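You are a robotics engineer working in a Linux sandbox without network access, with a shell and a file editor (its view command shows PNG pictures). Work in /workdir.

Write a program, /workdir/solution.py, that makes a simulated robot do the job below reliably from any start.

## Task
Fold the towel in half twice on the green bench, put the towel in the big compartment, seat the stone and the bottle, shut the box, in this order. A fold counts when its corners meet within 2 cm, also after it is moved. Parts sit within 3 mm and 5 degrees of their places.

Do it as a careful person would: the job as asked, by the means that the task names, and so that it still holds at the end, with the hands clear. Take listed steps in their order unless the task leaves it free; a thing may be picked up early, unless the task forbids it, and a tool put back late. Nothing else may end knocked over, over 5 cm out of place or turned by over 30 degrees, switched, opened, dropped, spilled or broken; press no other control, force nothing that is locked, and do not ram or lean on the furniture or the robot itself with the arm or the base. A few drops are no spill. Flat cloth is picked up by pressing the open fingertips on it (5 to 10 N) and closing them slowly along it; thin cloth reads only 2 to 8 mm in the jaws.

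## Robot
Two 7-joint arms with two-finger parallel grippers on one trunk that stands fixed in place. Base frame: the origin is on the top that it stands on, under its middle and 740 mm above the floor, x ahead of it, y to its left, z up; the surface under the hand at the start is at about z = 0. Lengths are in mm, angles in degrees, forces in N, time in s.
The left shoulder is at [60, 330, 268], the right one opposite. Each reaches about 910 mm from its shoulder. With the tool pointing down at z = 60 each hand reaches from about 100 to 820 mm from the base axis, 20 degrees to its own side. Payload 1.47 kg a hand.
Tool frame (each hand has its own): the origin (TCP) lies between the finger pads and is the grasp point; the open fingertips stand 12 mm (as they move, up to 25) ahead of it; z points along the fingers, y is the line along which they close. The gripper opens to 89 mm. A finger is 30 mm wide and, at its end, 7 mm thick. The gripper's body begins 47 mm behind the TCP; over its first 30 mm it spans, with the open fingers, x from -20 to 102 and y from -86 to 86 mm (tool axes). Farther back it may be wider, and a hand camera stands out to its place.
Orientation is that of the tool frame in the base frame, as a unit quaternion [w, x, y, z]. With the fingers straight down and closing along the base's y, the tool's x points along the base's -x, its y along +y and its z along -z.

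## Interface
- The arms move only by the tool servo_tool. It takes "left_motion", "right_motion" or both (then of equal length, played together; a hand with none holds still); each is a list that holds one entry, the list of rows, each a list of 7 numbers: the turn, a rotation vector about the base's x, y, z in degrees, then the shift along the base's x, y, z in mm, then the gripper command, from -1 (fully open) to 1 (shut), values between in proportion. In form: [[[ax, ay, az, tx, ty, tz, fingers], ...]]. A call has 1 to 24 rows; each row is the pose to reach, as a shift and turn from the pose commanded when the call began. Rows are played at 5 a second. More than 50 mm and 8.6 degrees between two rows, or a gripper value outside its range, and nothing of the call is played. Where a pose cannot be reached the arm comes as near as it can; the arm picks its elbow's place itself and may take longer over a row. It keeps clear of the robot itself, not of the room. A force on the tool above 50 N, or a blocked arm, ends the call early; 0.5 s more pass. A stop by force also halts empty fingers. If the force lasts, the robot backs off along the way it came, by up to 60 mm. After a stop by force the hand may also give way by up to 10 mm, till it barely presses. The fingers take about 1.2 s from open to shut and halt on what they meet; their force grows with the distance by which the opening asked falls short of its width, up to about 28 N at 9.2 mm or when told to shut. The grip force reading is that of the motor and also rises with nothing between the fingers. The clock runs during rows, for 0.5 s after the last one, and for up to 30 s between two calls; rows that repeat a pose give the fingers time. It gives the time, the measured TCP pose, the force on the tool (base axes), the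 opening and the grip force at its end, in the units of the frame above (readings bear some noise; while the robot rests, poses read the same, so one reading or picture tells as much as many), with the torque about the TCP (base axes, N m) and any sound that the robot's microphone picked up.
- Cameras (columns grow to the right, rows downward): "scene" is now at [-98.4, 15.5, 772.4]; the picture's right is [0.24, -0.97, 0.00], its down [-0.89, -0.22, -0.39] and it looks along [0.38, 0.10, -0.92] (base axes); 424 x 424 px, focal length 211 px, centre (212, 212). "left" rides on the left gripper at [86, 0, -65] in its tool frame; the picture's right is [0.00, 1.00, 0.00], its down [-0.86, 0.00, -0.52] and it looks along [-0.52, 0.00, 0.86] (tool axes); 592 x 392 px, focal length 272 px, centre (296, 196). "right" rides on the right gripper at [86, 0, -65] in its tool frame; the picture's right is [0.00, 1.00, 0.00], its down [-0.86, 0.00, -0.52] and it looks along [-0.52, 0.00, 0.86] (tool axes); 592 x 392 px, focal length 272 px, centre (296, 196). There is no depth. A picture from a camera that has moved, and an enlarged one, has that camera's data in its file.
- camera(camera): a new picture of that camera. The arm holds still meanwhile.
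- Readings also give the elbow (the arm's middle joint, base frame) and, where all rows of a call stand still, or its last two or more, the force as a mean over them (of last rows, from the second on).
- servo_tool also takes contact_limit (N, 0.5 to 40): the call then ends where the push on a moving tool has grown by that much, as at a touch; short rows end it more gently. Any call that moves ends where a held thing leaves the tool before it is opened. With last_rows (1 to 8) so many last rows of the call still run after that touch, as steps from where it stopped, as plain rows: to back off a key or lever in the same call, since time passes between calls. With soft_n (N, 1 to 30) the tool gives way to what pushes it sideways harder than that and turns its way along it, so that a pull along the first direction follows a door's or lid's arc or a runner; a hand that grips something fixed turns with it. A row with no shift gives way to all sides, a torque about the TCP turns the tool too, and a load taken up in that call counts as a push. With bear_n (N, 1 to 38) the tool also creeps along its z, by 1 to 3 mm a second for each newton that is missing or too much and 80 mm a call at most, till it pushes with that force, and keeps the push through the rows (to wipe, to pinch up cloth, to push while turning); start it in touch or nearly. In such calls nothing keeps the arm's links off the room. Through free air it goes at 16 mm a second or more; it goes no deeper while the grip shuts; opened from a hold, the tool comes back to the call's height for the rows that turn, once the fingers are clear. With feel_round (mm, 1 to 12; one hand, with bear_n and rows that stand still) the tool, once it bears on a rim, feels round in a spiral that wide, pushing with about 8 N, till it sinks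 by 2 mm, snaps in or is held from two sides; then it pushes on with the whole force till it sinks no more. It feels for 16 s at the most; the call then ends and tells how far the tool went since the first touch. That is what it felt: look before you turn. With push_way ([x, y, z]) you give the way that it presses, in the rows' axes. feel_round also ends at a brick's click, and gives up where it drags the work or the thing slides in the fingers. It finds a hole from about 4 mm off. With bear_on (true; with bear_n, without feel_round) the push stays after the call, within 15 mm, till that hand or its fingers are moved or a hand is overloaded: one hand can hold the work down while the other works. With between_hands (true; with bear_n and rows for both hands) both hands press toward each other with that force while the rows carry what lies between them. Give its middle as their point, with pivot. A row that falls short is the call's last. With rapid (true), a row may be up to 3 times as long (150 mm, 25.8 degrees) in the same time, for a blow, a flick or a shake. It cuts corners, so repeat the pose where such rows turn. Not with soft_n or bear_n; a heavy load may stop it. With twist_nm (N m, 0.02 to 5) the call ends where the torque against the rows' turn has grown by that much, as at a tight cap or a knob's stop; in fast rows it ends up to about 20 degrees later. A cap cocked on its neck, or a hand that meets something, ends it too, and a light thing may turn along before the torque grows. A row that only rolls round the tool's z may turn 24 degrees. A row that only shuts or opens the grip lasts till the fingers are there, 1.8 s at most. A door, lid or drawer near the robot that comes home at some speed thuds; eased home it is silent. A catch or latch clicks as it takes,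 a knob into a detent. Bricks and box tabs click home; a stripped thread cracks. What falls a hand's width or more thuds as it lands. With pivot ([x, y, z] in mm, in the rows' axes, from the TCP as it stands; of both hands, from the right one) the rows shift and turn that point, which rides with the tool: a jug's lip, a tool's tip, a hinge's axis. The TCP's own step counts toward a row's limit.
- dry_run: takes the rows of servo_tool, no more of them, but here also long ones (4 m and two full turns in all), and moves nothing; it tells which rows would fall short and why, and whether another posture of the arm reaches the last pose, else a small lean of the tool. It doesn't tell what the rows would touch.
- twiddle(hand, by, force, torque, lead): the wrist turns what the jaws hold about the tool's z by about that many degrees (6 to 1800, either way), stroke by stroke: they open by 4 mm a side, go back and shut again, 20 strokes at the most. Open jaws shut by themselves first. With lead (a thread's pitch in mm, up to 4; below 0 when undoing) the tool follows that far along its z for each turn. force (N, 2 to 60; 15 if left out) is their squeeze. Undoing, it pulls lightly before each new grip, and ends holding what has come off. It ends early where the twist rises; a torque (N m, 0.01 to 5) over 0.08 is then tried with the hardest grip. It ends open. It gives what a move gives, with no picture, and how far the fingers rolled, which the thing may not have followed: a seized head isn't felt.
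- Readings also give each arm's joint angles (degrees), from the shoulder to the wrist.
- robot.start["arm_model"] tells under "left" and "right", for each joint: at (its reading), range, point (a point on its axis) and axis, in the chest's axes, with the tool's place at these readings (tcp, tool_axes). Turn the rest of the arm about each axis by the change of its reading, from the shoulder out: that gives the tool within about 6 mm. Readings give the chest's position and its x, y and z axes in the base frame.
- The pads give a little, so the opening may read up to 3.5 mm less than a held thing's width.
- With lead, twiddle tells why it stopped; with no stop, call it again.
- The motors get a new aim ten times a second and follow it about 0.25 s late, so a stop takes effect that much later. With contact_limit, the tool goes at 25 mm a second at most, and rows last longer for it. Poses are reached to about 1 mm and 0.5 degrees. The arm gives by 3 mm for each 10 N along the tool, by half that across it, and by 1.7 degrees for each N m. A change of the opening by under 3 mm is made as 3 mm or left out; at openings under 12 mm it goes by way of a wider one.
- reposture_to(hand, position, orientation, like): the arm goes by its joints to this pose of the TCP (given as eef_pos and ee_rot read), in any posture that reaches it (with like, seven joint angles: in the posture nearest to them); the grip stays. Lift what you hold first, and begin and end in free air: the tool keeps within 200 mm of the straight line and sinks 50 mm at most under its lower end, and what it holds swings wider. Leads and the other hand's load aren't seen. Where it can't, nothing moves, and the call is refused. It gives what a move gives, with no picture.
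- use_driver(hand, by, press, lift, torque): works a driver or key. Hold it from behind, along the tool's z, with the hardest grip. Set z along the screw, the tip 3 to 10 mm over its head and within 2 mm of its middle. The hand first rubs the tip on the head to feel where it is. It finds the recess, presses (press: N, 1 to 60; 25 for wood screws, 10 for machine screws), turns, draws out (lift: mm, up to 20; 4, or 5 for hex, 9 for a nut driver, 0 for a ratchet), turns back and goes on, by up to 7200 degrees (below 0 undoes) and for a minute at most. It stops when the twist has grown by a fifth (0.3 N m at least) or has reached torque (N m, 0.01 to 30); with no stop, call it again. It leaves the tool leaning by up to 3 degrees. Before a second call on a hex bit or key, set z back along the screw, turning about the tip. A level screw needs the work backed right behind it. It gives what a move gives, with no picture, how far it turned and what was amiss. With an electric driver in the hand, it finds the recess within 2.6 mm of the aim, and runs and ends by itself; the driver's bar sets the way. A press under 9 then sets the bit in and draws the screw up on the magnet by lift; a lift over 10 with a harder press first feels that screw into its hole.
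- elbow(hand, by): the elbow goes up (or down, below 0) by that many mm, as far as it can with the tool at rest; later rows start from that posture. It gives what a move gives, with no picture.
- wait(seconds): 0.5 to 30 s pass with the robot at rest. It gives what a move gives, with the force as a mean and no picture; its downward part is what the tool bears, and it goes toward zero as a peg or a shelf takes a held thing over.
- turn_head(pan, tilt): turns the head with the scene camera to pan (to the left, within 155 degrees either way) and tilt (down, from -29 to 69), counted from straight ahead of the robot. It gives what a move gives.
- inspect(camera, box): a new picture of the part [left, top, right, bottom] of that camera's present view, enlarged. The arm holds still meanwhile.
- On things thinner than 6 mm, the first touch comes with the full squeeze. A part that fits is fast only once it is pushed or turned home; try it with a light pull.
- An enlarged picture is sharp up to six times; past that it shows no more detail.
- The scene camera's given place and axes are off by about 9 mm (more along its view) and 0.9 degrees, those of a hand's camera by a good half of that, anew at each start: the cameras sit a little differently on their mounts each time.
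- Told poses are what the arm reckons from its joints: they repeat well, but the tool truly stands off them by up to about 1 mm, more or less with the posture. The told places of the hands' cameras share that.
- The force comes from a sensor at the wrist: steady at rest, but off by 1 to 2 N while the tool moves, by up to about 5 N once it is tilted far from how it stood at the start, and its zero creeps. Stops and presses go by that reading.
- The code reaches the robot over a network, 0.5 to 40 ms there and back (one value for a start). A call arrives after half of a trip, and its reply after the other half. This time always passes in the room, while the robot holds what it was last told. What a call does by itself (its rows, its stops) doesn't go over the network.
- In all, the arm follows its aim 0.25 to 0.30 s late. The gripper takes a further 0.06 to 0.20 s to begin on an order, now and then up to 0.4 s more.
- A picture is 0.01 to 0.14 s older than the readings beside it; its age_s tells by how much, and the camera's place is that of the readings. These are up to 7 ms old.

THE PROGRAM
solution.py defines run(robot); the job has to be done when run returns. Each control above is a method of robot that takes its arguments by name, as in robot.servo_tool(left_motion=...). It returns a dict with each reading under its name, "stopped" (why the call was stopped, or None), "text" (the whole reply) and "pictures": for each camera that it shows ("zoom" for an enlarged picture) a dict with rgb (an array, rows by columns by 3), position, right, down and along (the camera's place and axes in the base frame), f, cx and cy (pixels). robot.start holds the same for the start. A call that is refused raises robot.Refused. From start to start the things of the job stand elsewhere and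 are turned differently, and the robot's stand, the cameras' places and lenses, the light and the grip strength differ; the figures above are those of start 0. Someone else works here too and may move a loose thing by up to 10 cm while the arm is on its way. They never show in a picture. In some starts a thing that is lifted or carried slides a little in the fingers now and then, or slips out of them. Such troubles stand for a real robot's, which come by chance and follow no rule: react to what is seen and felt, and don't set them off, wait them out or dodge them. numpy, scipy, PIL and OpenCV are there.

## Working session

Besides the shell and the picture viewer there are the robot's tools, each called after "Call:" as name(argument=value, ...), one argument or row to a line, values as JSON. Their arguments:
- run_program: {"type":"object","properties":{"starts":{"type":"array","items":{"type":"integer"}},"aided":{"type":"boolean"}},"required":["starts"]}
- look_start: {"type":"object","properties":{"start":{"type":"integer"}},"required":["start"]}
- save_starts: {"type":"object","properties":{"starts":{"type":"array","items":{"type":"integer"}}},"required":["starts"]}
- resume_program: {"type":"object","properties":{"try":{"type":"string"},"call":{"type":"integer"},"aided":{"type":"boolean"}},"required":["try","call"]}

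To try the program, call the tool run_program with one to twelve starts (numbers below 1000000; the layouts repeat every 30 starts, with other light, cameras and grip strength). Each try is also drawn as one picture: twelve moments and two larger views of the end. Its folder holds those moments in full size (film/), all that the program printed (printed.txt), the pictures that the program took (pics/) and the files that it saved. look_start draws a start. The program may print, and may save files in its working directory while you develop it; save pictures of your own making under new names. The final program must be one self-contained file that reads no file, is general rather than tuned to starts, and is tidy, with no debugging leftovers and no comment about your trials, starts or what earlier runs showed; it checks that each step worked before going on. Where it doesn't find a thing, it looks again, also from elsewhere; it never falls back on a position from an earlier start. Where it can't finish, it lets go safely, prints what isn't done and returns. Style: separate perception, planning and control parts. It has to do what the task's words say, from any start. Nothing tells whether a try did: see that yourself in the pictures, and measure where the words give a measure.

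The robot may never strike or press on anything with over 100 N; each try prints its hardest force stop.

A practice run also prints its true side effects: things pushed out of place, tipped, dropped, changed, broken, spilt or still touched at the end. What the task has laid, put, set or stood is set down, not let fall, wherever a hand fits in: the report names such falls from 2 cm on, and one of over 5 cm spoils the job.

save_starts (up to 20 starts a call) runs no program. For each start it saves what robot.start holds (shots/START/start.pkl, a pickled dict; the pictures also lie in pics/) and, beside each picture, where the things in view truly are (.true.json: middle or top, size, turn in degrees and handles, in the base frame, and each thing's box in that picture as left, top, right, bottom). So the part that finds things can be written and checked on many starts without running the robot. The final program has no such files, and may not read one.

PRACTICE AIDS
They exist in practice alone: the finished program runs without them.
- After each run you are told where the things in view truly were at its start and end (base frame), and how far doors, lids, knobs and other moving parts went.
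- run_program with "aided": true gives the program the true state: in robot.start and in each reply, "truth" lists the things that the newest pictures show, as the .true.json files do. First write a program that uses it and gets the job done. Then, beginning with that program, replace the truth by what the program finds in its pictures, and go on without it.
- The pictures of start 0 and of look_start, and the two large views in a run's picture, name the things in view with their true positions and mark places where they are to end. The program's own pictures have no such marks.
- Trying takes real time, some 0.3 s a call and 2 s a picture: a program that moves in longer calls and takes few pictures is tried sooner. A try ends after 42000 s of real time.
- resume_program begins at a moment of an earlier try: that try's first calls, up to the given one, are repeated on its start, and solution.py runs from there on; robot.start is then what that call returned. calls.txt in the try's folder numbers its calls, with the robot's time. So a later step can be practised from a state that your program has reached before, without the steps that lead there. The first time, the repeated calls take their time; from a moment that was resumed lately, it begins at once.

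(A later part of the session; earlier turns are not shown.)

```bash
cd /workdir; cat src/k_job.py src/i_unfurl.py; cat dev/cloth.py; cat dev/hooks.py; cat dev/tail.py; cat dev/b.sh; ls runs/194_start13; cat runs/194_start13/printed.txt | tail -20
```

```text
# ======================================================================================
# The job
# ======================================================================================

def pack_towel(place, packer):
    folder = Folder(place, packer)
    for _ in range(48):
        persist(lambda: folder.make(folder.find_holds()), 8)
        if folder.stowed:
            place.towel = None
            persist(folder.check_inside, 3)
        if folder.stowed:
            return
    raise Trouble("its folds did not come out neat")


def run(robot):
    place = Workplace(robot)
    packer = Packer(place)
    steps = {"find the things": lambda: persist(place.survey, 3),
             "fold the towel and put it in the box": lambda: pack_towel(place, packer),
             "seat the stone": lambda: persist(lambda: packer.seat("stone"), 12),
             "seat the bottle": lambda: persist(lambda: packer.seat("bottle"), 12),
             "shut the box": lambda: persist(lambda: packer.seat("lid"), 12)}
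    for index, step in enumerate(steps.values()):
        try:
            step()
        except Trouble as trouble:
            print(f"Not done: {'; '.join(list(steps)[index:])} ({trouble}).")
            break
    with contextlib.suppress(Trouble):
        place.rest(*HANDS)


class Unfurler:
    """Gets a pinched towel to hang from two neighbouring corners, each held by its faces."""

    ENTRY, END, DEPTH, GAP = 25.0, 270.0, 16.0, 5.0
    OPENINGS, SWINGS = (50.0, 36.0, 64.0), (0.0, 30.0, 15.0)

    def __init__(self, place, meeting):
        self.place, self.arms, self.eyes, self.meeting = place, place.arms, place.eyes, meeting
        self.runner, self.holder = meeting.runner, meeting.holder

    def _move(self, goals, step=25.0, settle=1, **options):
        return self.arms.move(goals, step, settle, lenient=True, **options)

    def _check_grip(self, hand):
        if not self.arms.holds_cloth(hand):
            raise Trouble("the towel is not in the fingers")

    def _clamp(self, hand):
        """Shuts a hand, a second time if it halts on a twist of the cloth. Returns whether it holds a single layer."""
        arms = self.arms
        for again in (False, True):
            if again:
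                arms.grip({hand: 14.0}, rows=2)
            arms.play({hand: [arms.aim[hand]] * 2}, {hand: 0.0}, lenient=True)
            if arms.width(hand) < 3.6:
                break
        note("clamp", hand, arms.width(hand))
        return arms.holds_cloth(hand) and arms.width(hand) < 2.3

    def _side_view(self):
        tool = self.arms.pose(self.runner)
        return self.eyes.enlarge("scene", tool.outward(cuboid(250, 2, -110, 140))), tool

    def _take_corner(self, opening):
        """Turns the pinch level, so that the corner stands out from it, and shuts the holder on it. Returns whether it is caught."""
        arms, place, meeting, runner, holder = self.arms, self.place, self.meeting, self.runner, self.holder
        place.steer(runner, meeting.offering(0.0, 25.0))
        self._move({runner: meeting.offering(0.0)})
        self._check_grip(runner)
        arms.grip({holder: opening})
        place.steer(holder, meeting.taking(90.0))
        peek("offer", meeting)
        self._move({holder: meeting.taking(0.0)}, 15.0)
        peek("around", meeting)
        arms.grip({holder: 14.0}, rows=4)
        if self._clamp(holder):
            return True
        self._withdraw(holder)
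        return False

    def _withdraw(self, hand):
        self.arms.grip({hand: 50.0}, rows=3)
        self._move({hand: self.arms.aim[hand].shifted(-90 * self.arms.aim[hand].axes[:, 2])}, 20.0, settle=0)

    def _narrow(self, gap):
        """Brings the runner's pads so near each other that the cloth slides between them."""
        self.arms.grip({self.runner: gap}, rows=4)
        if self.arms.width(self.runner) < gap - 0.5:
            self.arms.grip({self.runner: 2 * gap - self.arms.width(self.runner)})
        if self.arms.width(self.runner) > gap + 3:
            note("entered jam", self.arms.width(self.runner))
            raise Trouble("the hem of the towel stands across the fingers")

    def _run_down(self):
        """Runs down the hem, steering so that it stays well between the pads, and shuts on its end. Returns its depth there."""
        gauge, out = None, -14.0
        self._move({self.runner: self.meeting.running(out, self.ENTRY)}, 15.0)
        self._narrow(self.GAP)
        note("entered", self.arms.width(self.runner))
        log = []
        for length in np.linspace(self.ENTRY, self.END, 9)[1:]:
            out = min(out + 3.0, length / 2)
            goal = {self.runner: self.meeting.running(out, np.sqrt(length ** 2 - out ** 2))}
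            if self._move(goal, 10.0, contact_limit=4.0):
                log.append("snag")
                self.arms.grip({self.runner: 11.0}, rows=2)
                if self._move(goal, 10.0, contact_limit=4.0):
                    note("lost", *log)
                    raise Trouble("the hem of the towel is caught in the fingers")
                self._narrow(self.GAP)
            self._check_grip(self.holder)
            sight = self._side_view()
            gauge = gauge or HemGauge(*sight)
            depth = gauge.depth(*sight)
            log.append(f"{out:.0f}:{depth:.0f}" + f"({gauge.fit:.2f} {gauge.row} {gauge.column})" * (not log))
            if depth < 4.0:
                note("lost", *log)
                raise Trouble("the hem of the towel was lost")
            out += np.clip(depth - self.DEPTH, -10.0, 15.0)
        note("ran", *log)
        if not self._clamp(self.runner):
            raise Trouble("the second corner of the towel was not caught")
        return depth

    def _reach_second_corner(self, swing):
        self._check_grip(self.holder)
        self._withdraw(self.runner)
        self.place.steer(self.holder, self.meeting.holding(swing))
        self.place.steer(self.runner, self.meeting.running(130.0, 30.0))
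        self.arms.wait(0.5)
        peek("hang", self.meeting)
        return self._run_down()

    def unfurl(self):
        """Returns how deep the runner holds the hem."""
        self.eyes.turn_head(self.meeting.top[1] / 8, 46.0)
        if not any(self._take_corner(opening) for opening in self.OPENINGS):
            raise Trouble("the corner of the towel was not caught")
        swings = iter(self.SWINGS)
        depth = persist(lambda: self._reach_second_corner(next(swings)), len(self.SWINGS))
        peek("ran", self.meeting)
        return depth

    def give_up(self):
        """Leaves the towel hanging from one hand. Returns that hand."""
        keeper = self.holder if self.arms.holds_cloth(self.holder) else self.runner
        if norm(self.arms.aim[other(keeper)].point[:2] - self.meeting.top[:2]) < 160:
            self._withdraw(other(keeper))
        self.place.rest(other(keeper))
        self._check_grip(keeper)
        return keeper
_view0 = Eyes._view
def _view1(s, *a): v = _view0(s, *a); v.call = _S['calls']; return v
Eyes._view = _view1
HIST = []; LIMIT = 2400
_w0 = Workplace.__init__
def _w1(s, robot): _w0(s, robot if isinstance(robot, Spy) else Spy(robot)); _S['place'] = s
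Workplace.__init__ = _w1
def _init(s, *a): Exception.__init__(s, *a); note('TROUBLE', *a); HIST.append('!' + str(a[0]).replace('the ', '').replace('towel', 'T')[:26])
Trouble.__init__ = _init
_find0, _make0, _seat0 = Folder.find_holds, Folder.make, Packer.seat
def _find1(f):
    holds = _find0(f); stroke, station = f.stroke, f.station
    keep(f.place, stroke, station, views=[v.call for v in f.place.towel.views])
    D = tw('seen ' + (stroke.kind if stroke else ''), None if station is None else (placed(station, stroke.length) if stroke.kind == 'flip' else station))
    if D and HIST and HIST[-1] == 'halve': HIST.append(D[1] if stroke is HALVE else D[5])
    if time.time() - _S['t0'] > LIMIT: raise TimeoutError
    return holds
_laid0, _slide0, _in0 = Folder._laid, Folder._slide, Folder.check_inside
def _laid1(f, stroke, station): _laid0(f, stroke, station); HIST.append(stroke.kind)
def _slide1(f, c): _slide0(f, c); c.sequel or HIST.append('shift')
def _in1(f): _in0(f); HIST.append(('in' if f.stowed else 'OUT') + str((tw('inside') or [0])[-1]))
Folder._laid, Folder._slide, Folder.check_inside, _make1 = _laid1, _slide1, _in1, _make0
def hedge(c, old):
    t = _S['truth'].get('green bench'); j = c.stance[0]
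    note('SCOOP', c.stroke.kind, c.stroke.side, j, c.carry[0], c.lay[-1], c.brink - old, t and Rect(np.array(t['top'][:2]), t['yaw'], (1190, 690)).distance(c.brink))
    HIST.append(f"{j.hand[0]}{'L' * (j.lean > 0)}{c.carry[0][0, 4]:.0f}/{c.lay[-1][0, 4]:.0f}")
def _seat1(p, name): _seat0(p, name); HIST.append(name)
Folder.find_holds, Folder.make, Packer.seat = _find1, _make1, _seat1
_run0 = run
def run(robot):
    try: _run0(robot)
    except TimeoutError: pass
    except Exception: note(traceback.format_exc()); print(traceback.format_exc()[-300:])
    print(*[str(k) + (f'*{n}' if (n := len(list(g))) > 1 else '') for k, g in itertools.groupby(HIST)][:45], (tw('end') or [0])[-1], round((time.time() - _S['t0']) / 60), 'min', sep='|')
def hfelt(stack):
    D = tw('felt', stack); HIST.append(f"{D[5] if D else ''}~{_S['feel']:.2f}")
def KK(): return np.array(_S['truth']['towel']['own_corners'], float)
def tw(tag, frame=None):
    t = _S['truth'].get('towel')
    if t:
        K = KK(); D = np.sort(norm(K[:, None] - K)[np.triu_indices(4, 1)]).round().astype(int).tolist()
        L = K if frame is None else np.c_[Rect(frame[:2], frame[2], (0, 0)).inward(K), K[:, 2]]
        note('TOWEL', tag, 'top', int(t['top_z']), str(L.round().astype(int).tolist()).replace(' ', ''), D[1], D[5])
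        return D
def keep(place, stroke=None, station=None, **more):
    pickle.dump(dict(bench=vars(place.bench), wall=place.wall, things={n: vars(t.pose) for n, t in place.things.items()}, mounts=place.eyes.mounts, opening=place.arms.opening, stroke=stroke and (vars(stroke), station), **more), open(f"s{_S['calls']:03d}.pkl", 'wb'))
def restore(robot, path):
    d = pickle.load(open('/workdir/runs/' + path, 'rb')); _S['calls'] = int(path[-7:-4])
    place = _S['place'] = Workplace(Spy(robot))
    place.bench, place.wall = Rect(**d['bench']), d['wall']
    place.things = {n: Thing(n, Pose(**p)) for n, p in d['things'].items()}
    place.eyes.mounts = d['mounts']; place.arms.opening.update(d.get('opening', {}))
    for t in robot.start.get('truth') or []: _S['truth'][t['name']] = t
    return place, d
def stash(f, course, grips): keep(f.place, stance=[vars(j) for j in course.stance], grips=grips, meeting=vars(_S['meeting']), station_=course.station); note('HALVE', course.stance, course.station, course.cost)
FILM = []; NCOL = 7; PEEK = True
def film(im, tag):
    h, w = im.shape[:2]; im = cv2.resize((255 * (np.asarray(im)[:, (w - h) // 2:][:, :h] / 255) ** .8).astype(np.uint8), (256, 256), interpolation=cv2.INTER_AREA)
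    cv2.putText(im, tag, (4, 14), 0, 0.5, (255, 255, 0)); FILM.append(im); ims = FILM + [0 * im] * (-len(FILM) % NCOL)
    cv2.imwrite('strip.png', np.vstack([np.hstack(ims[i:i + NCOL]) for i in range(0, len(ims), NCOL)])[..., ::-1]); cv2.imwrite(f'f{len(FILM):02d}_{tag.split()[0]}.png', im[..., ::-1])
def snap(hand, box, tag): film(list(_S['place'].arms.robot.inspect(camera=hand, box=box)['pictures'].values())[0]['rgb'], tag)
def scene_at(p, r, tag): film(_S['place'].eyes.enlarge('scene', p + drum(r, -r / 2, r / 2)).rgb, tag)
def peek(tag, m):
    _S['meeting'] = m
    if not PEEK: return
    arms = _S['place'].arms; h = m.holder if tag in ('taken', 'hang') else m.runner
    if tag == 'offer': snap(m.holder, [186, 110, 406, 330], tag)
    elif tag == 'ran': scene_at(arms.pose(h).point, 80, tag)
    else: snap(h, [176, 130, 416, 370], tag)
    if 'towel' in _S['truth']: t = arms.pose(h); K = KK(); i = norm(K - t.point).argmin(); note('PEEK', tag, i, t.inward(K[i]) - [0, 0, 24.5])
def peek2(tag, f):
    if not PEEK: return
    if tag in ('hang',): f.place.overlook(); scene_at(at_height(f.state[:, :2].mean(0), f.state[0, 3] * .6), 220, 'two')
    else:
        for h in f.hands: snap(h, [100, 0, 492, 392], f'{tag} {h}')
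def pick(robot, cases):
    n = robot.start['time']
    return min(cases, key=lambda c: abs(float([l for l in open('/workdir/runs/' + c[:-8] + 'calls.txt') if l.startswith(str(int(c[-7:-4])) + ' ')][0].split()[1]) - n))
def turn_no(n):
    import os
    return int(os.getcwd().split('runs/')[-1][:3]) % n
import sys, time, pickle, traceback, functools
np.set_printoptions(precision=1, suppress=True, linewidth=220)
_S = dict(t0=time.time(), truth={}, n=0, place=None, calls=0)
def note(*a):
    p = _S['place']
    with open('log.txt', 'a') as f: print(f"[{_S['calls']} {p.arms.reply['time'] if p else 0:.0f}s]", *[round(float(x), 2) if isinstance(x, (float, np.floating)) else x for x in a], file=f)
class Spy:
    def __init__(s, r): s.r = r; s.start = r.start; s.Refused = r.Refused
    def __getattr__(s, k):
        def call(**kw):
            _S['calls'] += 1
            out = getattr(s.r, k)(**kw)
            for t in out.get('truth') or []: _S['truth'][t['name']] = t
            if out['stopped'] and 'as much as' not in out['stopped']: note('STOP', k, out['stopped'].split(';')[0], *[p.arms.joints(h).round() if 0 else np.array(out[h + '_joint angles']) * JOINT_SIGNS[h] for h in HANDS if 'left the tool' not in out['stopped']])
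            for l in out['text'].split('\n'):
                if 'sound' in l or 'thud' in l or 'heard' in l or 'reach' in l: note('TEXT', l.replace('approached as far as the arm can: ', ''), *[np.array(out[h + '_joint angles']) * JOINT_SIGNS[h] for h in HANDS if 'reach' in l])
            if k in ('camera', 'inspect'):
                p = _S['place']; pic = list(out['pictures'].values())[0]; m = p.eyes.mounts[kw['camera']]
                pickle.dump(dict(pic=pic, cam=kw['camera'], mount=np.median(m, 0) if m else np.zeros(6), truth=out.get('truth'), tool={h: (p.arms.pose(h).point, p.arms.pose(h).axes, p.arms.width(h)) for h in HANDS}), open(f"v{_S['calls']:03d}.pkl", 'wb'))
                pk = _S.get('packer')
                if pk and pk.name and out.get('truth'):
                    t = [t for t in out['truth'] if t['name'] == NAMES[pk.name]]
                    if t:
                        t = t[0]; c = pk.held.pose.outward([0, 0, t['size'][2] / 2])
                        note('INHAND', pk.name, (np.array(t['centre']) - c) @ p.arms.pose(pk.hand).axes, 'yaw', 0 if pk.name == 'bottle' else wrap(t['yaw'] - pk.held.yaw, 180), 'tilt', t['tilt'], 'w', p.arms.width(pk.hand))
            return out
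        return call
NAMES = {'box': 'cleaning kit box', 'lid': 'kit box lid', 'stone': 'oilstone', 'bottle': 'dropper bottle'}
def brief(x):
    if isinstance(x, Thing): return f"{x.name}@{x.pose.point} {x.yaw:.1f}{'' if x.upright else ' lying'}"
    if isinstance(x, Carry): return f"carry {x.hand} to {x.goal.point} worth {x.worth:.0f}"
    if isinstance(x, (tuple, list)): return '(' + ','.join(brief(y) for y in x) + ')'
    if isinstance(x, (float, np.floating)): return f'{x:.2f}'
    if isinstance(x, (str, int, bool, np.bool_, np.ndarray)) or x is None: return str(x)
    return '.'
def trace(owner, name):
    f = owner[name] if isinstance(owner, dict) else getattr(owner, name)
    @functools.wraps(f)
    def g(*a, **k):
        t = time.process_time(); out = f(*a, **k); note(name, *[x for x in a if isinstance(x, str)], '->', brief(out), f'cpu {time.process_time()-t:.1f}'); return out
    owner.__setitem__(name, g) if isinstance(owner, dict) else setattr(owner, name, g)
def _init(s, *a):
    Exception.__init__(s, *a); note('TROUBLE', *a); _S.setdefault('troubles', []).append(str(a[0])[:60])
Trouble.__init__ = _init
python3 dev/build.py dev/tail.py dev/hooks.py "$@"
calls.txt
film
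film.png
printed.txt
solution.py
[[-92.5, 41.1, 107.2, 140.8, -34.6, 53.7, 40.9], [-54.9, -30.5, 0.1, 139.7, 0.1, 71.0, 0.2]] [436.4, 221.1, 159.3]
```

```bash
cd /workdir; cat src/d_towel.py; grep -n "def edge_near" -A42 src/c_edges.py; grep -n "def open_edges" -A25 src/c_edges.py
```

```text
# ======================================================================================
# Perception: the towel
# ======================================================================================

def blurred(image, width):
    return cv2.GaussianBlur(image, (0, 0), float(width))


def grain_of(view, point):
    """The fine pattern that a view shows on things as far away as `point`, with the same contrast all over."""
    pixel = view.pixel_size(point)
    shade = np.log(view.rgb @ np.float32([1.0, 0.6, 0.0]) + 8)
    grain = blurred(shade, 0.7 / pixel) - blurred(shade, 2.5 / pixel)
    return grain / np.sqrt(blurred(grain ** 2, 2.0 / pixel) + 1e-6)


class Relief:
    """The height of what lies on a part of the bench: that at which the grain of several views agrees."""

    LEVELS = np.arange(-6.0, 56.0)

    def __init__(self, views, grid):
        self.grid = grid
        grains = [grain_of(view, at_height(grid.points.mean((0, 1)), 0.0)) for view in views]
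        shown = ([grid.show(view, grain, level) for view, grain in zip(views, grains)] for level in self.LEVELS)
        accord = np.array([np.mean([a * b for a, b in itertools.combinations(sheets, 2)], axis=0) for sheets in shown])
        bare = np.all([grid.show(view, view.material("bench"), 0.0) > 0.99 for view in views], axis=0)
        near, wide = (np.array([blurred(sheet, width / grid.cell) for sheet in accord]) for width in (3.0, 7.0))
        smooth = ndimage.gaussian_filter1d(near + ndimage.maximum_filter1d(wide, 5, axis=0), 0.8, axis=0)
        peak = smooth[1:-1].argmax(0) + 1
        below, best, above = (np.take_along_axis(smooth, peak[None] + step, 0)[0] for step in (-1, 0, 1))
        heights = self.LEVELS[peak] + np.clip((above - below) / np.maximum(4 * best - 2 * below - 2 * above, 1e-6), -1, 1)
        self.heights = ndimage.median_filter(heights, 5) - self._ground(accord, ndimage.binary_erosion(bare, iterations=6))

    def _ground(self, accord, bare):
        """The plane on which the bare bench seems to lie."""
        offsets = self.grid.points - self.grid.points.mean((0, 1))
        terms, sectors = at_height(offsets / 300, 1.0), heading(offsets) // 30
        patches = [patch for patch in (bare & (sectors == sector) for sector in range(-6, 6)) if patch.sum() > 300]
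        profiles = [accord[:13, patch].mean(1) for patch in patches]
        levels = [np.average(self.LEVELS[:13], weights=(profile - 0.6 * profile.max()).clip(1e-9)) for profile in profiles]
        rows = np.reshape([terms[patch].mean(0) for patch in patches], (-1, 3))
        return terms @ least_squares(lambda plane: np.r_[rows @ plane - levels, 0.2 * plane], np.zeros(3), loss="soft_l1", f_scale=0.4).x

    def at(self, points):
        return self.grid.read(self.heights, points)


def crossing(first, second):
    """Where the straight lines through two runs of points meet."""
    (a, u), (b, v) = ((points.mean(0), np.linalg.svd(points - points.mean(0))[2][0]) for points in (first, second))
    return a + u * np.linalg.lstsq(np.stack([u, -v], 1), b - a, rcond=None)[0][0]


@dataclass
class Corner:
    """A corner of the towel's outline; `merit` is near 1 if it is shaped like one of the cloth's own, lying flat."""
    index: int
    point: np.ndarray
    inward: float
    spread: float
    merit: float

    @property
    def frame(self):
        return np.r_[self.point, self.inward]


class Towel:
    """The towel as some views show it from above. Its outline, at the height `level`, runs anticlockwise with a point every millimetre."""

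    def __init__(self, views, bench, level=1.5, ground="bench"):
        self.views = views
        grid = Grid(bench.centre, np.ptp(bench.corners(), axis=0) / 2, 1.25)
        bare, cover = (np.any([grid.show(view, view.material(name), level) > 0.5 for view in views], axis=0) for name in (ground, "towel"))
        cover = ndimage.binary_opening(cover & ~bare & (bench.distance(grid.points) < -8), iterations=2)
        contours = cv2.findContours(ndimage.binary_dilation(cover).astype(np.uint8), cv2.RETR_EXTERNAL, cv2.CHAIN_APPROX_NONE)[0]
        self.area = max(map(cv2.contourArea, contours), default=0.0) * grid.cell ** 2
        if self.area < 3000:
            raise Trouble("the towel is not in view")
        points = ndimage.gaussian_filter1d(grid.place(max(contours, key=cv2.contourArea)[::-1, 0]), 1.5, axis=0, mode="wrap")
        lengths = np.r_[0, np.cumsum(norm(np.diff(points, axis=0)))]
        self.outline = np.stack([np.interp(np.arange(0, lengths[-1]), lengths, values) for values in points.T], -1)
        self.prism = bounding_rect(self.outline, 50.0)
        self.free = grid.read(bare, self.outline - 4 * direction(self.inward(np.arange(len(self.outline)), 4))) > 0.5

    @cached_property
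    def relief(self):
        low, high = self.outline.min(0), self.outline.max(0)
        return Relief(self.views[:3], Grid((low + high) / 2, (high - low) / 2 + 40, 1.1))

    def at(self, index):
        return self.outline[np.asarray(index, int) % len(self.outline)]

    def inward(self, index, reach=15):
        return heading(left_of(self.at(index + reach) - self.at(index - reach)))

    def depth_inside(self, point):
        return cv2.pointPolygonTest(self.outline.astype(np.float32), tuple(map(float, point[:2])), True)

    def thinness(self, frame):
        """Near 1 if the cloth round a frame is a single layer on the bench."""
        patch = Rect(frame[:2], frame[2], (22.0, 26.0)).lattice(4)
        return 1 / (1 + (max(np.percentile(self.relief.at(patch), 60) - 2.5, 0.0) / 3.5) ** 2)

    def bend(self, index, reach):
        return wrap(self.inward(index + reach // 2 + 2, reach // 2) - self.inward(index - reach // 2 - 2, reach // 2))

    def straight_run(self, index, way):
        """How far the outline runs straight from a corner on, forwards (way 1) or backwards (-1)."""
        for length in range(20, 320, 5):
            points = self.at(index + way * np.arange(5, length))
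            if np.abs((points - points[0]) @ left_of(unit(points[-1] - points[0]))).max() > 1.5 + length / 50:
                break
        return length - 5

    def smooth_run(self, index, way):
        """How far the outline runs from a corner on before it has a kink, as where an edge dives under a fold."""
        lengths = np.arange(25, 320)
        return int(lengths[(np.abs(self.bend(index + way * lengths, 10)) > 33) | (lengths == 319)][0])

    @cached_property
    def corners(self):
        bends = self.bend(np.arange(len(self.outline)), 16)
        corners = []
        for index in np.flatnonzero((bends > 45) & (bends == ndimage.maximum_filter1d(bends, 31, mode="wrap"))):
            runs = [self.straight_run(index, way) for way in (-1, 1)]
            legs = [self.at(index + way * np.arange(5, min(run, 45))) for way, run in zip((-1, 1), runs)]
            point, ways = crossing(*legs), [unit(leg[-1] - leg[0]) for leg in legs]
            angle = np.degrees(np.arccos(ways[0] @ ways[1]))
            faults = [(angle - 90) / (14 if angle > 90 else 40), max(norm(point - self.at(index)) - 3, 0) / 6,
                      *(max(1 - run / 50, 0) for run in runs), 3 * (1 - self.free.take(index + np.arange(-30, 31), mode="wrap").mean())]
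            corners.append(Corner(index, point, heading(sum(ways)), angle, 1 / (1 + np.square(faults).sum())))
        return sorted(corners, key=lambda corner: -corner.merit)

    def corner_near(self, point, inward, reach, merit):
        """The corner of at least that merit which lies near a point and opens about that way, or None."""
        return next((corner for corner in self.corners if corner.merit > merit
                     and norm(corner.point - point) < reach and abs(wrap(corner.inward - inward)) < 30), None)

    def seen_from(self, frame):
        return Rect(frame[:2], frame[2], (0, 0)).inward(self.outline)

    def aligned(self, frame):
        """The frame, turned so as to lie along and across the outline near it."""
        near = np.flatnonzero(self.free & (norm(self.outline - frame[:2]) < 130))
        return placed(frame, 0.0, 0.0, np.median(np.r_[0.0, wrap(self.inward(near) - frame[2], 90.0)]))

    def edge(self, frame, lanes):
        """The points, in a frame, at which the cloth begins ahead of it and between two lines to its left."""
        points = self.seen_from(frame)
        facing = np.abs(wrap(self.inward(np.arange(len(points)), 6) - frame[2])) < 50
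        chosen = self.free & facing & (points[:, 1] > min(lanes)) & (points[:, 1] < max(lanes))
        if chosen.sum() < 8:
            raise Trouble("an edge of the towel is not where it should be")
        return points[chosen]

    def square_corner(self, guess):
        """The frame at which the outermost edges of the layers would meet; like the `guess`, it faces into the cloth between them."""
        for _ in range(2):
            ahead = [np.percentile(self.edge(placed(guess, 0.0, 0.0, 45 * side), (-5 * side, -65 * side)) @ (1, -0.05 * side), 15) for side in (1, -1)]
            guess = placed(guess, (ahead[0] + ahead[1]) / np.sqrt(2), (ahead[0] - ahead[1]) / np.sqrt(2))
        return guess

    def overlaps(self, prism):
        return (prism.distance(self.outline) < -10).sum() > 40

    def is_seen_by(self, view):
        """Whether a later view still shows the outline where it was."""
        shift = 8 * direction(self.inward(np.arange(len(self.outline))))
        inner, outer = (view.project(at_height(self.outline + side * shift, 1.5)) for side in (1, -1))
        towel, bench = view.material("towel"), view.material("bench")
        right, wrong = view.sample(towel, inner) * view.sample(bench, outer), view.sample(bench, inner)
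        return right @ self.free + 10 > 0.7 * wrong @ self.free


class HemGauge:
    """Tells from views of a hand's side how deep a hem runs between its nearly shut fingers."""

    def __init__(self, view, tool):
        """Finds the near fingertip, as a grey block with cloth on three sides; `fit` is near 1 if it is clearly seen."""
        pattern = np.ones((49, 18), np.float32)
        pattern[6:43, 6:] = -1
        fits = cv2.matchTemplate(self._cloth(view, tool), pattern / pattern.size, cv2.TM_CCORR)[:, 10:30]
        self.row, self.column = np.add(np.unravel_index(fits.argmax(), fits.shape), (43, 16))
        self.fit = fits.max()

    @staticmethod
    def _cloth(view, tool):
        """The plane between the fingers in millimetres, from ahead of their tips backwards: 1 for cloth, -1 for grey."""
        ahead, aside = np.meshgrid(np.arange(50.0, -45.0, -1), np.arange(-50.0, 45.0))
        pixels = view.project(tool.outward(np.stack([aside, 0 * aside, ahead], -1)))
        return np.clip(6 * (view.sample(view.colours[..., 0], pixels) - 0.52), -1, 1)

    def depth(self, view, tool):
        """How much of the far finger the cloth hides."""
        strip = self._cloth(view, tool)[self.row + 3:self.row + 12, self.column:].mean(0)
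        return float(np.r_[0, np.cumsum(strip)].argmax())
115:def edge_near(view, frame):
116-    """The frame on the bench's edge that lies next to the given one; both face inwards."""
117-    depths, lanes = np.meshgrid(np.arange(-29.5, 36.0), np.arange(-150.0, 151.0, 5.0))
118-    points = at_height(Rect(frame[:2], frame[2], (0, 0)).outward(np.stack([depths, lanes], -1)), 0.0)
119-    green = view.sample(view.material("bench"), view.project(points), 0.5)
120-    clear = (green[:, -8:].min(1) > 0.5) & (green[:, :8].max(1) < 0.5)
121-    if clear.sum() < 15:
122-        raise Trouble("the edge of the bench is not in view")
123-    slope, depth = siegelslopes(36.0 - green[clear].sum(1), lanes[clear, 0])
124-    return placed(frame, depth, 0.0, -np.degrees(slope))
125-
126-
127-def open_edges(view, bench, wall):
128-    """Frames along those edges of the bench beyond which there is nothing but the floor."""
129-    def floor_share(frames):
130-        beyond = at_height(np.stack([placed(frames[8:-8], -out) for out in (90.0, 130.0, 170.0)]), 0.0)
131-        return (view.sample(view.colours[..., 0], view.project(beyond)) > 0.5).mean()
132-
133-    back, *ends, front = sorted(bench.sides(10.0), key=lambda frames: frames[:, :2].mean(0) @ wall[1])
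134-    end = max(ends, key=floor_share)
135-    return np.r_[front, end] if floor_share(end) > 0.04 else front
136-
137-
138-def share_of(view, material, points):
139-    pixels = view.project(points)
140-    return float(view.sample(view.material(material), pixels).sum() / max(view.holds(pixels).sum(), 1))
141-
142-
143-def rough_places(view, name, region, rest, floor):
144-    """(x, y, yaw) at which the thing's outline best covers each patch of its colour within `region`."""
145-    hull = HULLS[name]
146-    size = np.ptp(hull, axis=0)
147-    bench, own = view.material("bench"), view.material(MATERIALS[name])
148-    body = ~bench & ~view.material("dark") if name == "bottle" and not floor else own
149-    yaws = np.arange(0, 360, 15) if rest is lying else [0] if name == "bottle" else np.arange(0, 180, 6)
150-    for pixels in blobs(ndimage.binary_closing(own), 12)[:30]:
151-        middle = view.on_plane(pixels.mean(0), floor + size[2] / 2)
152-        share = len(pixels) * view.pixel_size(middle) ** 2 / (size[0] * size[1])
153-        if region.distance(middle) > 0 or not 0.15 < share < 4:
154-            continue
155-        grid = Grid(view.on_plane(pixels.mean(0), floor), 1.5 * size.max(), size.max() / 40)
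156-        evidence = grid.show(view, 1.0 * body - (~own if floor else bench), floor)
157-        best = []
127:def open_edges(view, bench, wall):
128-    """Frames along those edges of the bench beyond which there is nothing but the floor."""
129-    def floor_share(frames):
130-        beyond = at_height(np.stack([placed(frames[8:-8], -out) for out in (90.0, 130.0, 170.0)]), 0.0)
131-        return (view.sample(view.colours[..., 0], view.project(beyond)) > 0.5).mean()
132-
133-    back, *ends, front = sorted(bench.sides(10.0), key=lambda frames: frames[:, :2].mean(0) @ wall[1])
134-    end = max(ends, key=floor_share)
135-    return np.r_[front, end] if floor_share(end) > 0.04 else front
136-
137-
138-def share_of(view, material, points):
139-    pixels = view.project(points)
140-    return float(view.sample(view.material(material), pixels).sum() / max(view.holds(pixels).sum(), 1))
141-
142-
143-def rough_places(view, name, region, rest, floor):
144-    """(x, y, yaw) at which the thing's outline best covers each patch of its colour within `region`."""
145-    hull = HULLS[name]
146-    size = np.ptp(hull, axis=0)
147-    bench, own = view.material("bench"), view.material(MATERIALS[name])
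148-    body = ~bench & ~view.material("dark") if name == "bottle" and not floor else own
149-    yaws = np.arange(0, 360, 15) if rest is lying else [0] if name == "bottle" else np.arange(0, 180, 6)
150-    for pixels in blobs(ndimage.binary_closing(own), 12)[:30]:
151-        middle = view.on_plane(pixels.mean(0), floor + size[2] / 2)
152-        share = len(pixels) * view.pixel_size(middle) ** 2 / (size[0] * size[1])
```

```bash
cd /workdir; grep -n "no clear way" runs/193_start13/log.txt | head -2; n=$(grep -n "no clear way" runs/193_start13/log.txt | head -1 | cut -d: -f1); sed -n "$((n-22)),$((n+1))p" runs/193_start13/log.txt | cut -c1-260; echo; n=$(grep -n "no clear way" runs/193_start3/log.txt | head -1 | cut -d: -f1); sed -n "$((n-18)),$((n+1))p" runs/193_start3/log.txt | cut -c1-260
```

```text
34:[360 545s] TROUBLE no clear way for the left arm
35:[360 545s] TROUBLE no clear way for the left arm
[241 374s] PEEK ran 2 [-13.7   0.2 -17.2]
[241 374s] HALVE (Jaw(hand='right', side=-1, lean=10.0), Jaw(hand='left', side=1, lean=50.0)) [418. 308. 180.] 20.48
[247 383s] SPAN 264.5 [-0.  -0.   0.3  0.6  1.7]
[257 395s] resting [(array([ -4.1, 146.1]), 91, np.float64(0.99)), (array([  -4.8, -155.6]), 89, np.float64(0.93))]
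[257 395s] TOWEL resting top 136 [[0,-156,1],[-5,146,1],[161,151,131],[160,-148,136]] 211 370
[260 397s] resting [(array([ -0.2, 151.2]), 90, np.float64(1.0)), (array([   0.1, -152.5]), 89, np.float64(0.86))]
[260 397s] TOWEL resting top 113 [[4,-151,1],[-1,151,1],[102,151,108],[103,-148,113]] 150 335
[264 401s] TOWEL down top 26 [[4,-151,1],[-7,148,1],[13,149,23],[13,-149,26]] 30 301
[269 407s] TOWEL halved top 8 [[7,-152,1],[-30,146,1],[-30,142,3],[8,-157,5]] 6 305
[285 427s] folded? [ 6.3 12. ] 0.99
[285 427s] TOWEL seen halve top 8 [[7,-152,1],[-30,146,1],[-30,142,3],[8,-157,5]] 6 305
[304 460s] COURSE shift (Jaw(hand='right', side=1, lean=24.0),) 30.61 [[358.0, 316.0, 7.0]] [357.3 370.4   1.1]
[308 466s] SCOOP flip -1 Jaw(hand='left', side=1, lean=0.0) [[370.  492.7 -88.8   8.   45. ]] [[375.1 246.8 -88.8  12.  -25. ]] [ 0.  -1.9  0.1] 4.04
[328 497s] TOWEL pushed top 9 [[16,-2,-8],[313,0,1],[309,0,3],[11,-2,-8]] 5 302
[334 508s] TOWEL bitten 2.7 top 25 [[11,-2,11],[313,-1,1],[309,0,3],[10,-2,22]] 11 304
[338 514s] TOWEL carried [ -0.7 -13.4   0. ] top 92 [[60,4,80],[0,0,1],[4,-1,3],[53,7,84]] 9 99
[340 516s] TOWEL landed top 32 [[15,3,20],[0,0,1],[4,-1,3],[8,5,23]] 8 24
[348 527s] TOWEL loosed top 18 [[10,1,7],[0,0,1],[4,-1,3],[2,1,4]] 4 12
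[351 533s] FEEL 0.0 0.87
[352 534s] TOWEL tips top 18 [[9,2,7],[-1,1,1],[3,0,3],[1,2,4]] 4 12
[355 539s] FEEL 0.87 4.1
[357 541s] TOWEL felt top 18 [[9,1,7],[-1,1,1],[3,1,3],[1,2,4]] 4 12
[360 545s] TROUBLE no clear way for the left arm
[360 545s] TROUBLE no clear way for the left arm

[507 794s] TOWEL down top 25 [[14,-143,17],[0,-147,1],[0,150,1],[13,150,25]] 27 298
[512 799s] TOWEL halved top 13 [[-11,-140,8],[-17,-146,1],[2,151,1],[8,160,9]] 14 308
[528 818s] folded? [ 6.  12.6] 0.99
[528 818s] TOWEL seen halve top 13 [[-11,-140,8],[-17,-146,1],[2,151,1],[8,160,9]] 14 308
[546 847s] COURSE shift (Jaw(hand='right', side=-1, lean=0.0),) 23.71 [[414.0, -296.0, 55.0]] [ 444.5 -662.3   49.5]
[549 850s] SCOOP flip 1 Jaw(hand='right', side=-1, lean=24.0) [[ 470.1 -796.    94.7    8.    35. ]] [[ 449.9 -550.8   94.7   12.   -25. ]] [  0.9 -11.3   0.2] 4.62
[560 869s] STOP servo_tool stopped in row 3 (right hand): the held thing left the tool
[566 876s] TOWEL pushed top 13 [[303,5,8],[311,1,1],[18,-1,-8],[8,3,-13]] 12 303
[572 888s] TOWEL bitten 12.5 top 27 [[296,6,8],[304,1,1],[7,2,12],[-2,12,18]] 15 307
[576 893s] TOWEL carried [-1.   4.3  0. ] top 102 [[8,-6,8],[0,0,1],[74,0,77],[61,-6,100]] 27 116
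[578 896s] TOWEL landed top 54 [[7,-5,7],[0,0,1],[23,-1,15],[20,-7,40]] 19 44
[586 909s] TOWEL loosed top 26 [[7,-5,3],[0,0,1],[19,1,6],[-12,-6,1]] 13 32
[589 915s] FEEL 0.0 1.07
[590 916s] TOWEL tips top 26 [[20,-4,3],[14,0,1],[32,1,6],[1,-5,1]] 13 32
[593 921s] FEEL 1.07 2.12
[597 927s] FEEL 1.07 2.4
[601 933s] FEEL 1.07 1.6
[603 935s] TOWEL felt top 26 [[20,-4,3],[14,0,1],[30,0,6],[0,-5,1]] 11 31
[606 939s] TROUBLE no clear way for the right arm
[606 939s] TROUBLE no clear way for the right arm
```

```bash
cd /workdir; cat src/e_arm.py src/f_route.py
```

```text
# ======================================================================================
# Planning: the arms and the room
# ======================================================================================

JOINT_SIGNS = {"left": np.array([-1, 1, -1, 1, -1, 1, -1]), "right": np.ones(7)}
JOINT_LOW = np.array([-175, -116, -175, -3, -175, -95, -175])
JOINT_HIGH = np.array([175, 118, 175, 170, 175, 178, 175])
LINKS = np.array([[0, 0, 0], [0, 0, 0], [52.5, 0, 293], [-77.5, 0, 342.5], [0, 0, 0], [-76, 0, 97], [0, 0, 150]])
# Spheres round the links: joint, place in that joint's axes, radius.
ARM_SPHERES = [(1, (0, 55, 0), 55), (1, (0, -55, 0), 55), (1, (0, 0, 100), 80), (1, (0, 0, 200), 58),
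               (2, (52, 50, 293), 50), (2, (52, -50, 293), 50), (2, (15, 0, 260), 58),
               (3, (-77, 0, 60), 58), (3, (-77, 0, 150), 48), (3, (-77, 0, 240), 55),
               (5, (0, 35, 0), 44), (5, (0, -35, 0), 44), (5, (-76, 0, 0), 42), (5, (-76, 0, 60), 42),
               (6, (0, 14, 30), 40), (6, (0, -14, 30), 40), (6, (0, 25, 76), 29), (6, (0, -25, 76), 29),
               (6, (-86, 0, 85), 22), (6, (42, 0, 53), 22), (6, (0, 0, 125), 20), (6, (0, 0, 158), 17)]
SPHERE_JOINTS = np.array([sphere[0] for sphere in ARM_SPHERES])
SPHERE_PLACES = np.array([sphere[1] for sphere in ARM_SPHERES], float)
SPHERE_RADII = np.array([sphere[2] for sphere in ARM_SPHERES], float)
WRIST_SPHERES = slice(9, 16)
# The fixed parts of the robot, as upright or leaning rods: foot, head, radius.
POSTS = [((60, 330, 0), (60, 330, 268), 50), ((60, -330, 0), (60, -330, 268), 50),
         ((0, 0, 0), (0, 0, 30), 46), ((0, 0, 60), (-162, 0, 730), 24)]


def gripper_points(opening):
    """Points on the skin of the fingers, their linkage, the gripper's body and its camera, in tool axes."""
    tip, half = tip_length(opening), opening / 2
    side = [(14, half + 6, tip), (15, half + 12.5, tip - 10), (15, half + 12.5, tip - 28), (15, half + 15, tip - 45),
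            (12, half + 30, tip - 54), (12, 50 + 0.4 * opening, -38), (26, 50, -47), (26, 0, -47)]
    points = [(x * sx, y * sy, z) for x, y, z in side for sx in (-1, 0, 1) for sy in (-1, 1)]
    points += [(x, y, -49) for x in (70, 102) for y in (-16, 16)]
    return np.stack([np.stack(np.broadcast_arrays(*point, tip)[:3], -1) for point in points], -2)


def arm_chain(hand, joints):
    """Origins and axes of the seven joints, and the tool's pose, for any array of postures."""
    joints = np.asarray(joints, float)
    origin, frame = np.broadcast_to(SHOULDER[hand], joints.shape[:-1] + (3,)), np.eye(3)
    origins, frames = [], []
    for index in range(7):
        frame = frame @ turn(2 - index % 2, joints[..., index])
        origins.append(origin)
        frames.append(frame)
        origin = origin + frame @ LINKS[index]
    return np.stack(origins, -2), np.stack(frames, -3), Pose(origin, frame * [-1, -1, 1])


def arm_spheres(hand, joints):
    origins, frames, _ = arm_chain(hand, joints)
    return origins[..., SPHERE_JOINTS, :] + (frames[..., SPHERE_JOINTS, :, :] @ SPHERE_PLACES[..., None])[..., 0]


def upright_posture(hand, pose):
    """Joint angles with the elbow straight up for any array of poses; NaN where the arm is too short."""
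    point = np.asarray(pose.point, float)
    ahead = np.broadcast_to(pose.axes[..., 2], point.shape)
    flange = point - 247.0 * ahead - SHOULDER[hand]
    upper, lower = norm(LINKS[2]), norm(LINKS[3])
    forearm = outward = unit(flange * [1, 1, 0])
    with np.errstate(invalid="ignore"):
        for last in [False] * 13 + [True]:
            offset = unit(forearm - ahead * (forearm * ahead).sum(-1, keepdims=True))
            wrist = flange - offset * np.where((offset * outward).sum(-1, keepdims=True) > -0.3, 76.0, -76.0)
            span = norm(wrist)
            cosines = np.stack([(upper ** 2 + span ** 2 - lower ** 2) / (2 * upper * span),
                                (lower ** 2 + span ** 2 - upper ** 2) / (2 * lower * span)])
            bends = np.degrees(np.arccos(cosines if last else cosines.clip(-1, 1)))
            slope = np.degrees(np.arctan2(norm(wrist[..., :2]), wrist[..., 2]))
            swing, lift, reach = heading(wrist), slope - bends[0] - 10.16, slope + bends[1] + 12.75
            frame = turn(2, swing) @ turn(1, reach)
            forearm = frame[..., 2]
        rest = np.swapaxes(frame, -1, -2) @ (pose.axes * [-1, -1, 1])
        bent = np.sign((offset * (flange - wrist)).sum(-1, keepdims=True))
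        joints = np.stack([swing, lift, 0 * swing, reach - lift, heading(bent * rest[..., 2]),
                           bent[..., 0] * np.degrees(np.arccos(rest[..., 2, 2].clip(-1, 1))),
                           heading(bent * rest[..., 2, :] * [-1, 1, 1])], -1)
        return np.where(norm(arm_chain(hand, joints)[2].point - point)[..., None] < 1.0, joints, np.nan)


def follow(hand, joints, poses):
    """The postures that the arm goes through along rows: it moves its joints as little as it can."""
    joints, postures = np.array(joints, float), []
    for pose in poses:
        for _ in range(3):
            origins, frames, tool = arm_chain(hand, joints)
            axes = np.array([frames[index][:, 2 - index % 2] for index in range(7)])
            jacobian = np.vstack([np.cross(axes, tool.point - origins).T / 1000, axes.T])
            error = np.r_[(pose.point - tool.point) / 1000, np.radians(turn_vector(pose.axes @ tool.axes.T))]
            step = jacobian.T @ np.linalg.solve(jacobian @ jacobian.T + 1e-5 * np.eye(6), error)
            joints = joints + np.degrees(step.clip(-0.3, 0.3))
        reached = norm(arm_chain(hand, joints)[2].point - pose.point) < 3.0
        postures.append(joints if reached else joints * np.nan)
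    return np.array(postures)


def joint_slack(joints):
    return np.nan_to_num(np.minimum(joints - JOINT_LOW, JOINT_HIGH - joints).min(-1), nan=-90.0)


def arms_gap(joints):
    left, right = (arm_spheres(hand, joints[hand]) for hand in HANDS)
    squares = (left ** 2).sum(-1)[..., None] + (right ** 2).sum(-1)[..., None, :] - 2 * left @ np.swapaxes(right, -1, -2)
    gaps = np.sqrt(np.abs(squares)) - (SPHERE_RADII[:, None] + SPHERE_RADII)
    return np.nan_to_num(gaps.min((-1, -2)), nan=-99.0)


def room_gap(hand, joints, walls):
    """Least distance of the arm from the walls (point, inward normal) and from the robot's fixed parts."""
    spheres = arm_spheres(hand, joints)
    gaps = [((spheres[..., :2] - point) @ normal - SPHERE_RADII).min(-1) for point, normal in walls]
    for foot, head, radius in POSTS:
        rod = np.subtract(head, foot)
        own = norm(np.subtract(head, SHOULDER[hand])) < 1
        chosen = SPHERE_JOINTS >= 5 if own else SPHERE_JOINTS >= 0
        offsets = spheres[..., chosen, :] - foot
        along = (offsets @ rod / (rod @ rod)).clip(0, 1)[..., None]
        gaps.append((norm(offsets - along * rod) - radius - SPHERE_RADII[chosen]).min(-1))
    return np.nan_to_num(np.min(gaps, axis=0), nan=-99.0)


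def reach_slack(joints):
    """How much farther the arm could stretch."""
    return np.nan_to_num(649.0 * (1 - np.cos(np.radians(joints[..., 3] - 22.9) / 2)) - 3.0, nan=-99.0)


def things_gap(pose, local_points, prisms):
    """Least distance from the prisms of points that ride with the tool."""
    points = pose.point[..., None, :] + local_points @ np.swapaxes(pose.axes, -1, -2)
    gap = np.full(points.shape[:-2], 999.0)
    for prism in prisms:
        gap = np.minimum(gap, np.maximum(prism.distance(points), points[..., 2] - prism.height).min(-1))
    return np.nan_to_num(gap, nan=-99.0)


def straight(start, goal, step=45.0, count=None):
    """Poses on the straight way from `start` (left out) to `goal`."""
    shift, twist = goal.point - start.point, turn_vector(goal.axes @ start.axes.T)
    count = count or int(max(1, np.ceil(norm(shift) / step), np.ceil(norm(twist) / 8.0)))
    return [Pose(start.point + shift * part, turn_matrix(twist * part) @ start.axes)
            for part in np.arange(1, count + 1) / count]


@dataclass
class Room:
    """What the arms have to keep clear of: walls as (point, inward normal), named prisms, refused (hand, joints)."""
    bench: Rect
    walls: list
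    prisms: dict
    refused: list = field(default_factory=list)

    def without(self, *names):
        return replace(self, prisms={name: prism for name, prism in self.prisms.items() if name not in names})

    def with_open_box(self):
        """The same room with the four walls of the box in place of its whole body."""
        if "box" not in self.prisms:
            return self
        box = self.prisms["box"]
        length, width = box.size
        sides = [((end * (length - BOX_WALL) / 2, 0), (BOX_WALL, width)) for end in (-1, 1)]
        sides += [((0, end * (width - BOX_WALL) / 2), (length, BOX_WALL)) for end in (-1, 1)]
        walls = {index: Rect(box.outward(middle), box.yaw, size, box.height) for index, (middle, size) in enumerate(sides)}
        return replace(self, prisms={**self.without("box").prisms, **walls})

    def clearance(self, points):
        """How far points on the bench lie from its edge and from all that stands on it."""
        return np.min([-self.bench.distance(points)] + [prism.distance(points) for prism in [*self.prisms.values(), *FEET]], 0)


def posture_gap(hand, joints, room, other_joints, opening=FULL_OPENING, load=None):
    """Least distance of a travelling arm from everything; `load` has points of a held thing, in tool axes."""
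    tool = arm_chain(hand, joints)[2]
    prisms = [*room.prisms.values(), *FEET, disc((0, 0), 2000.0, HULLS["box"][:, 2].max())]
    gaps = [room_gap(hand, joints, room.walls), things_gap(tool, gripper_points(opening), prisms),
            arms_gap({hand: joints, other(hand): other_joints})]
    if load is not None:
        walls = [Rect(point - 500 * normal, heading(normal), (1000, 4000), 2000.0) for point, normal in room.walls]
        gaps.append(things_gap(tool, load, prisms + walls + [disc((-30, 0), 50, 500)]))
        points = tool.point[..., None, :] + load[::2] @ np.swapaxes(tool.axes, -1, -2)
        for arm, posture, last in ((hand, joints, 3), (other(hand), other_joints, 6)):
            distances = norm(points[..., None, :] - arm_spheres(arm, posture)[..., None, SPHERE_JOINTS <= last, :])
            gaps.append((distances - SPHERE_RADII[SPHERE_JOINTS <= last]).min((-1, -2)))
    return np.min(gaps, axis=0)


def posture_margin(hand, joints, room, opening=FULL_OPENING):
    """How far a posture is from those that the robot cannot or will not take beside the resting other arm."""
    spheres = arm_spheres(hand, joints)[..., WRIST_SPHERES, :]
    margins = [3 * (joint_slack(joints) - 3), reach_slack(joints), room_gap(hand, joints, room.walls) - 13,
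               things_gap(arm_chain(hand, joints)[2], gripper_points(opening), FEET[2:4]) - 21,
               arms_gap({hand: joints, other(hand): resting_posture(other(hand))}) - 32, 3 * (joints[..., 5] - 6)]
    for prism in [*room.prisms.values(), disc((0, 0), 2000.0)]:
        gaps = np.maximum(prism.distance(spheres), spheres[..., 2] - prism.height) - SPHERE_RADII[WRIST_SPHERES]
        margins.append(3 * gaps.min(-1))
    margins += [3 * (np.abs(joints - posture).max(-1) - 12) for arm, posture in room.refused if arm == hand]
    return np.nan_to_num(np.min(margins, axis=0), nan=-99.0)


def tucked_posture(hand, swing, radius, height, wrist):
    point = at_height(SHOULDER[hand][:2] + radius * direction(swing), height)
    joints = upright_posture(hand, Pose(point, tool_axes(swing + 180)))
    joints[[0, 6]] = swing, wrist
    return joints


def leg_is_plain(hand, postures):
    """Whether the tool stays so near its straight line that the arm takes this leg as it is."""
    points = arm_chain(hand, postures)[2].point
    line = points[-1] - points[0]
    along = ((points - points[0]) @ line / max(line @ line, 1.0)).clip(0, 1)[:, None]
    sag = min(points[0, 2], points[-1, 2]) - points[:, 2].min()
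    return norm(points - points[0] - along * line).max() < 160.0 and sag < 35.0


def find_route(hand, start, goal, gap_of, room):
    """Postures to pass on the way to `goal` so that `gap_of` stays wide, or None."""
    wanted = min(35.0, gap_of(start) - 3.0, gap_of(goal) - 3.0)
    routes = [[]]
    for parts in ([0.5], [0.0], [1.0], [0.0, 1.0], [0.25, 0.75], [0.0, 0.5, 1.0], [0.0, 0.33, 0.67, 1.0]):
        for radius, height in itertools.product((430, 340, 260, 210), (180, 300, 420)):
            between = [start + (goal - start) * part for part in parts]
            routes.append([tucked_posture(hand, joints[0], radius, height, joints[6]) for joints in between])
    routes = [[start, *route, goal] for route in routes]
    best, best_gap = None, min(8.0, wanted)
    for route in sorted(routes, key=lambda route: (np.abs(np.diff(route, axis=0)).max(1) + 35).sum()):
        legs = [np.linspace(a, b, int(np.abs(b - a)[:6].max() / 3 + abs(b[6] - a[6]) / 12) + 3)
                for a, b in zip(route, route[1:])]
        gap = gap_of(np.concatenate(legs)).min()
        if gap > best_gap - 1e-6 and all(leg_is_plain(hand, leg) for leg in legs) and all(
                posture_margin(hand, posture, room) > 0 for posture in route[1:-1]):
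            best, best_gap = route[1:], gap
            if gap >= wanted:
                break
    return best


def resting_posture(hand):
    side = 1 if hand == "left" else -1
    return tucked_posture(hand, side * 55.0, 320.0, 260.0, 0.0)
```

```bash
cd /workdir; sed -n 330,362p runs/193_start13/calls.txt | cut -c1-330; ls runs/193_start13 | head -50 | tr '\n' ' '
```

```text
330 504.3 s servo_tool
331 504.3 s inspect
332 507.2 s servo_tool
333 508.1 s servo_tool
334 508.1 s inspect
335 512.9 s servo_tool
336 513.9 s servo_tool
337 513.9 s camera
338 514.0 s inspect
339 516.4 s servo_tool
340 516.4 s inspect
341 518.7 s servo_tool
342 520.7 s servo_tool
343 522.3 s servo_tool
344 524.0 s servo_tool
345 525.3 s servo_tool
346 526.6 s servo_tool
347 526.6 s camera
348 526.7 s inspect
349 529.7 s servo_tool
350 531.1 s servo_tool
351 533.0 s servo_tool
352 533.7 s servo_tool
353 535.5 s servo_tool
354 536.8 s servo_tool
355 538.7 s servo_tool
356 539.5 s servo_tool
357 540.8 s servo_tool
358 543.1 s servo_tool
359 543.9 s servo_tool
360 544.6 s servo_tool
361 546.9 s servo_tool
362 548.4 s servo_tool
calls.txt f01_offer.png f02_around.png f03_hang.png f04_ran.png f05_two.png f06_lay.png f07_lay.png f08_down.png f09_down.png f10_off.png f11_off.png f12_pushed.png f13_raised.png f14_bitten.png f15_carried.png f16_landed.png f17_loosed.png film film.png log.txt pics printed.txt s053.pkl s241.pkl s285.pkl solution.py strip.png v002.pkl v006.pkl v008.pkl v010.pkl v012.pkl v014.pkl v016.pkl v018.pkl v021.pkl v023.pkl v024.pkl v025.pkl v026.pkl v028.pkl v031.pkl v034.pkl v037.pkl v038.pkl v039.pkl v040.pkl v042.pkl v045.pkl 
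```

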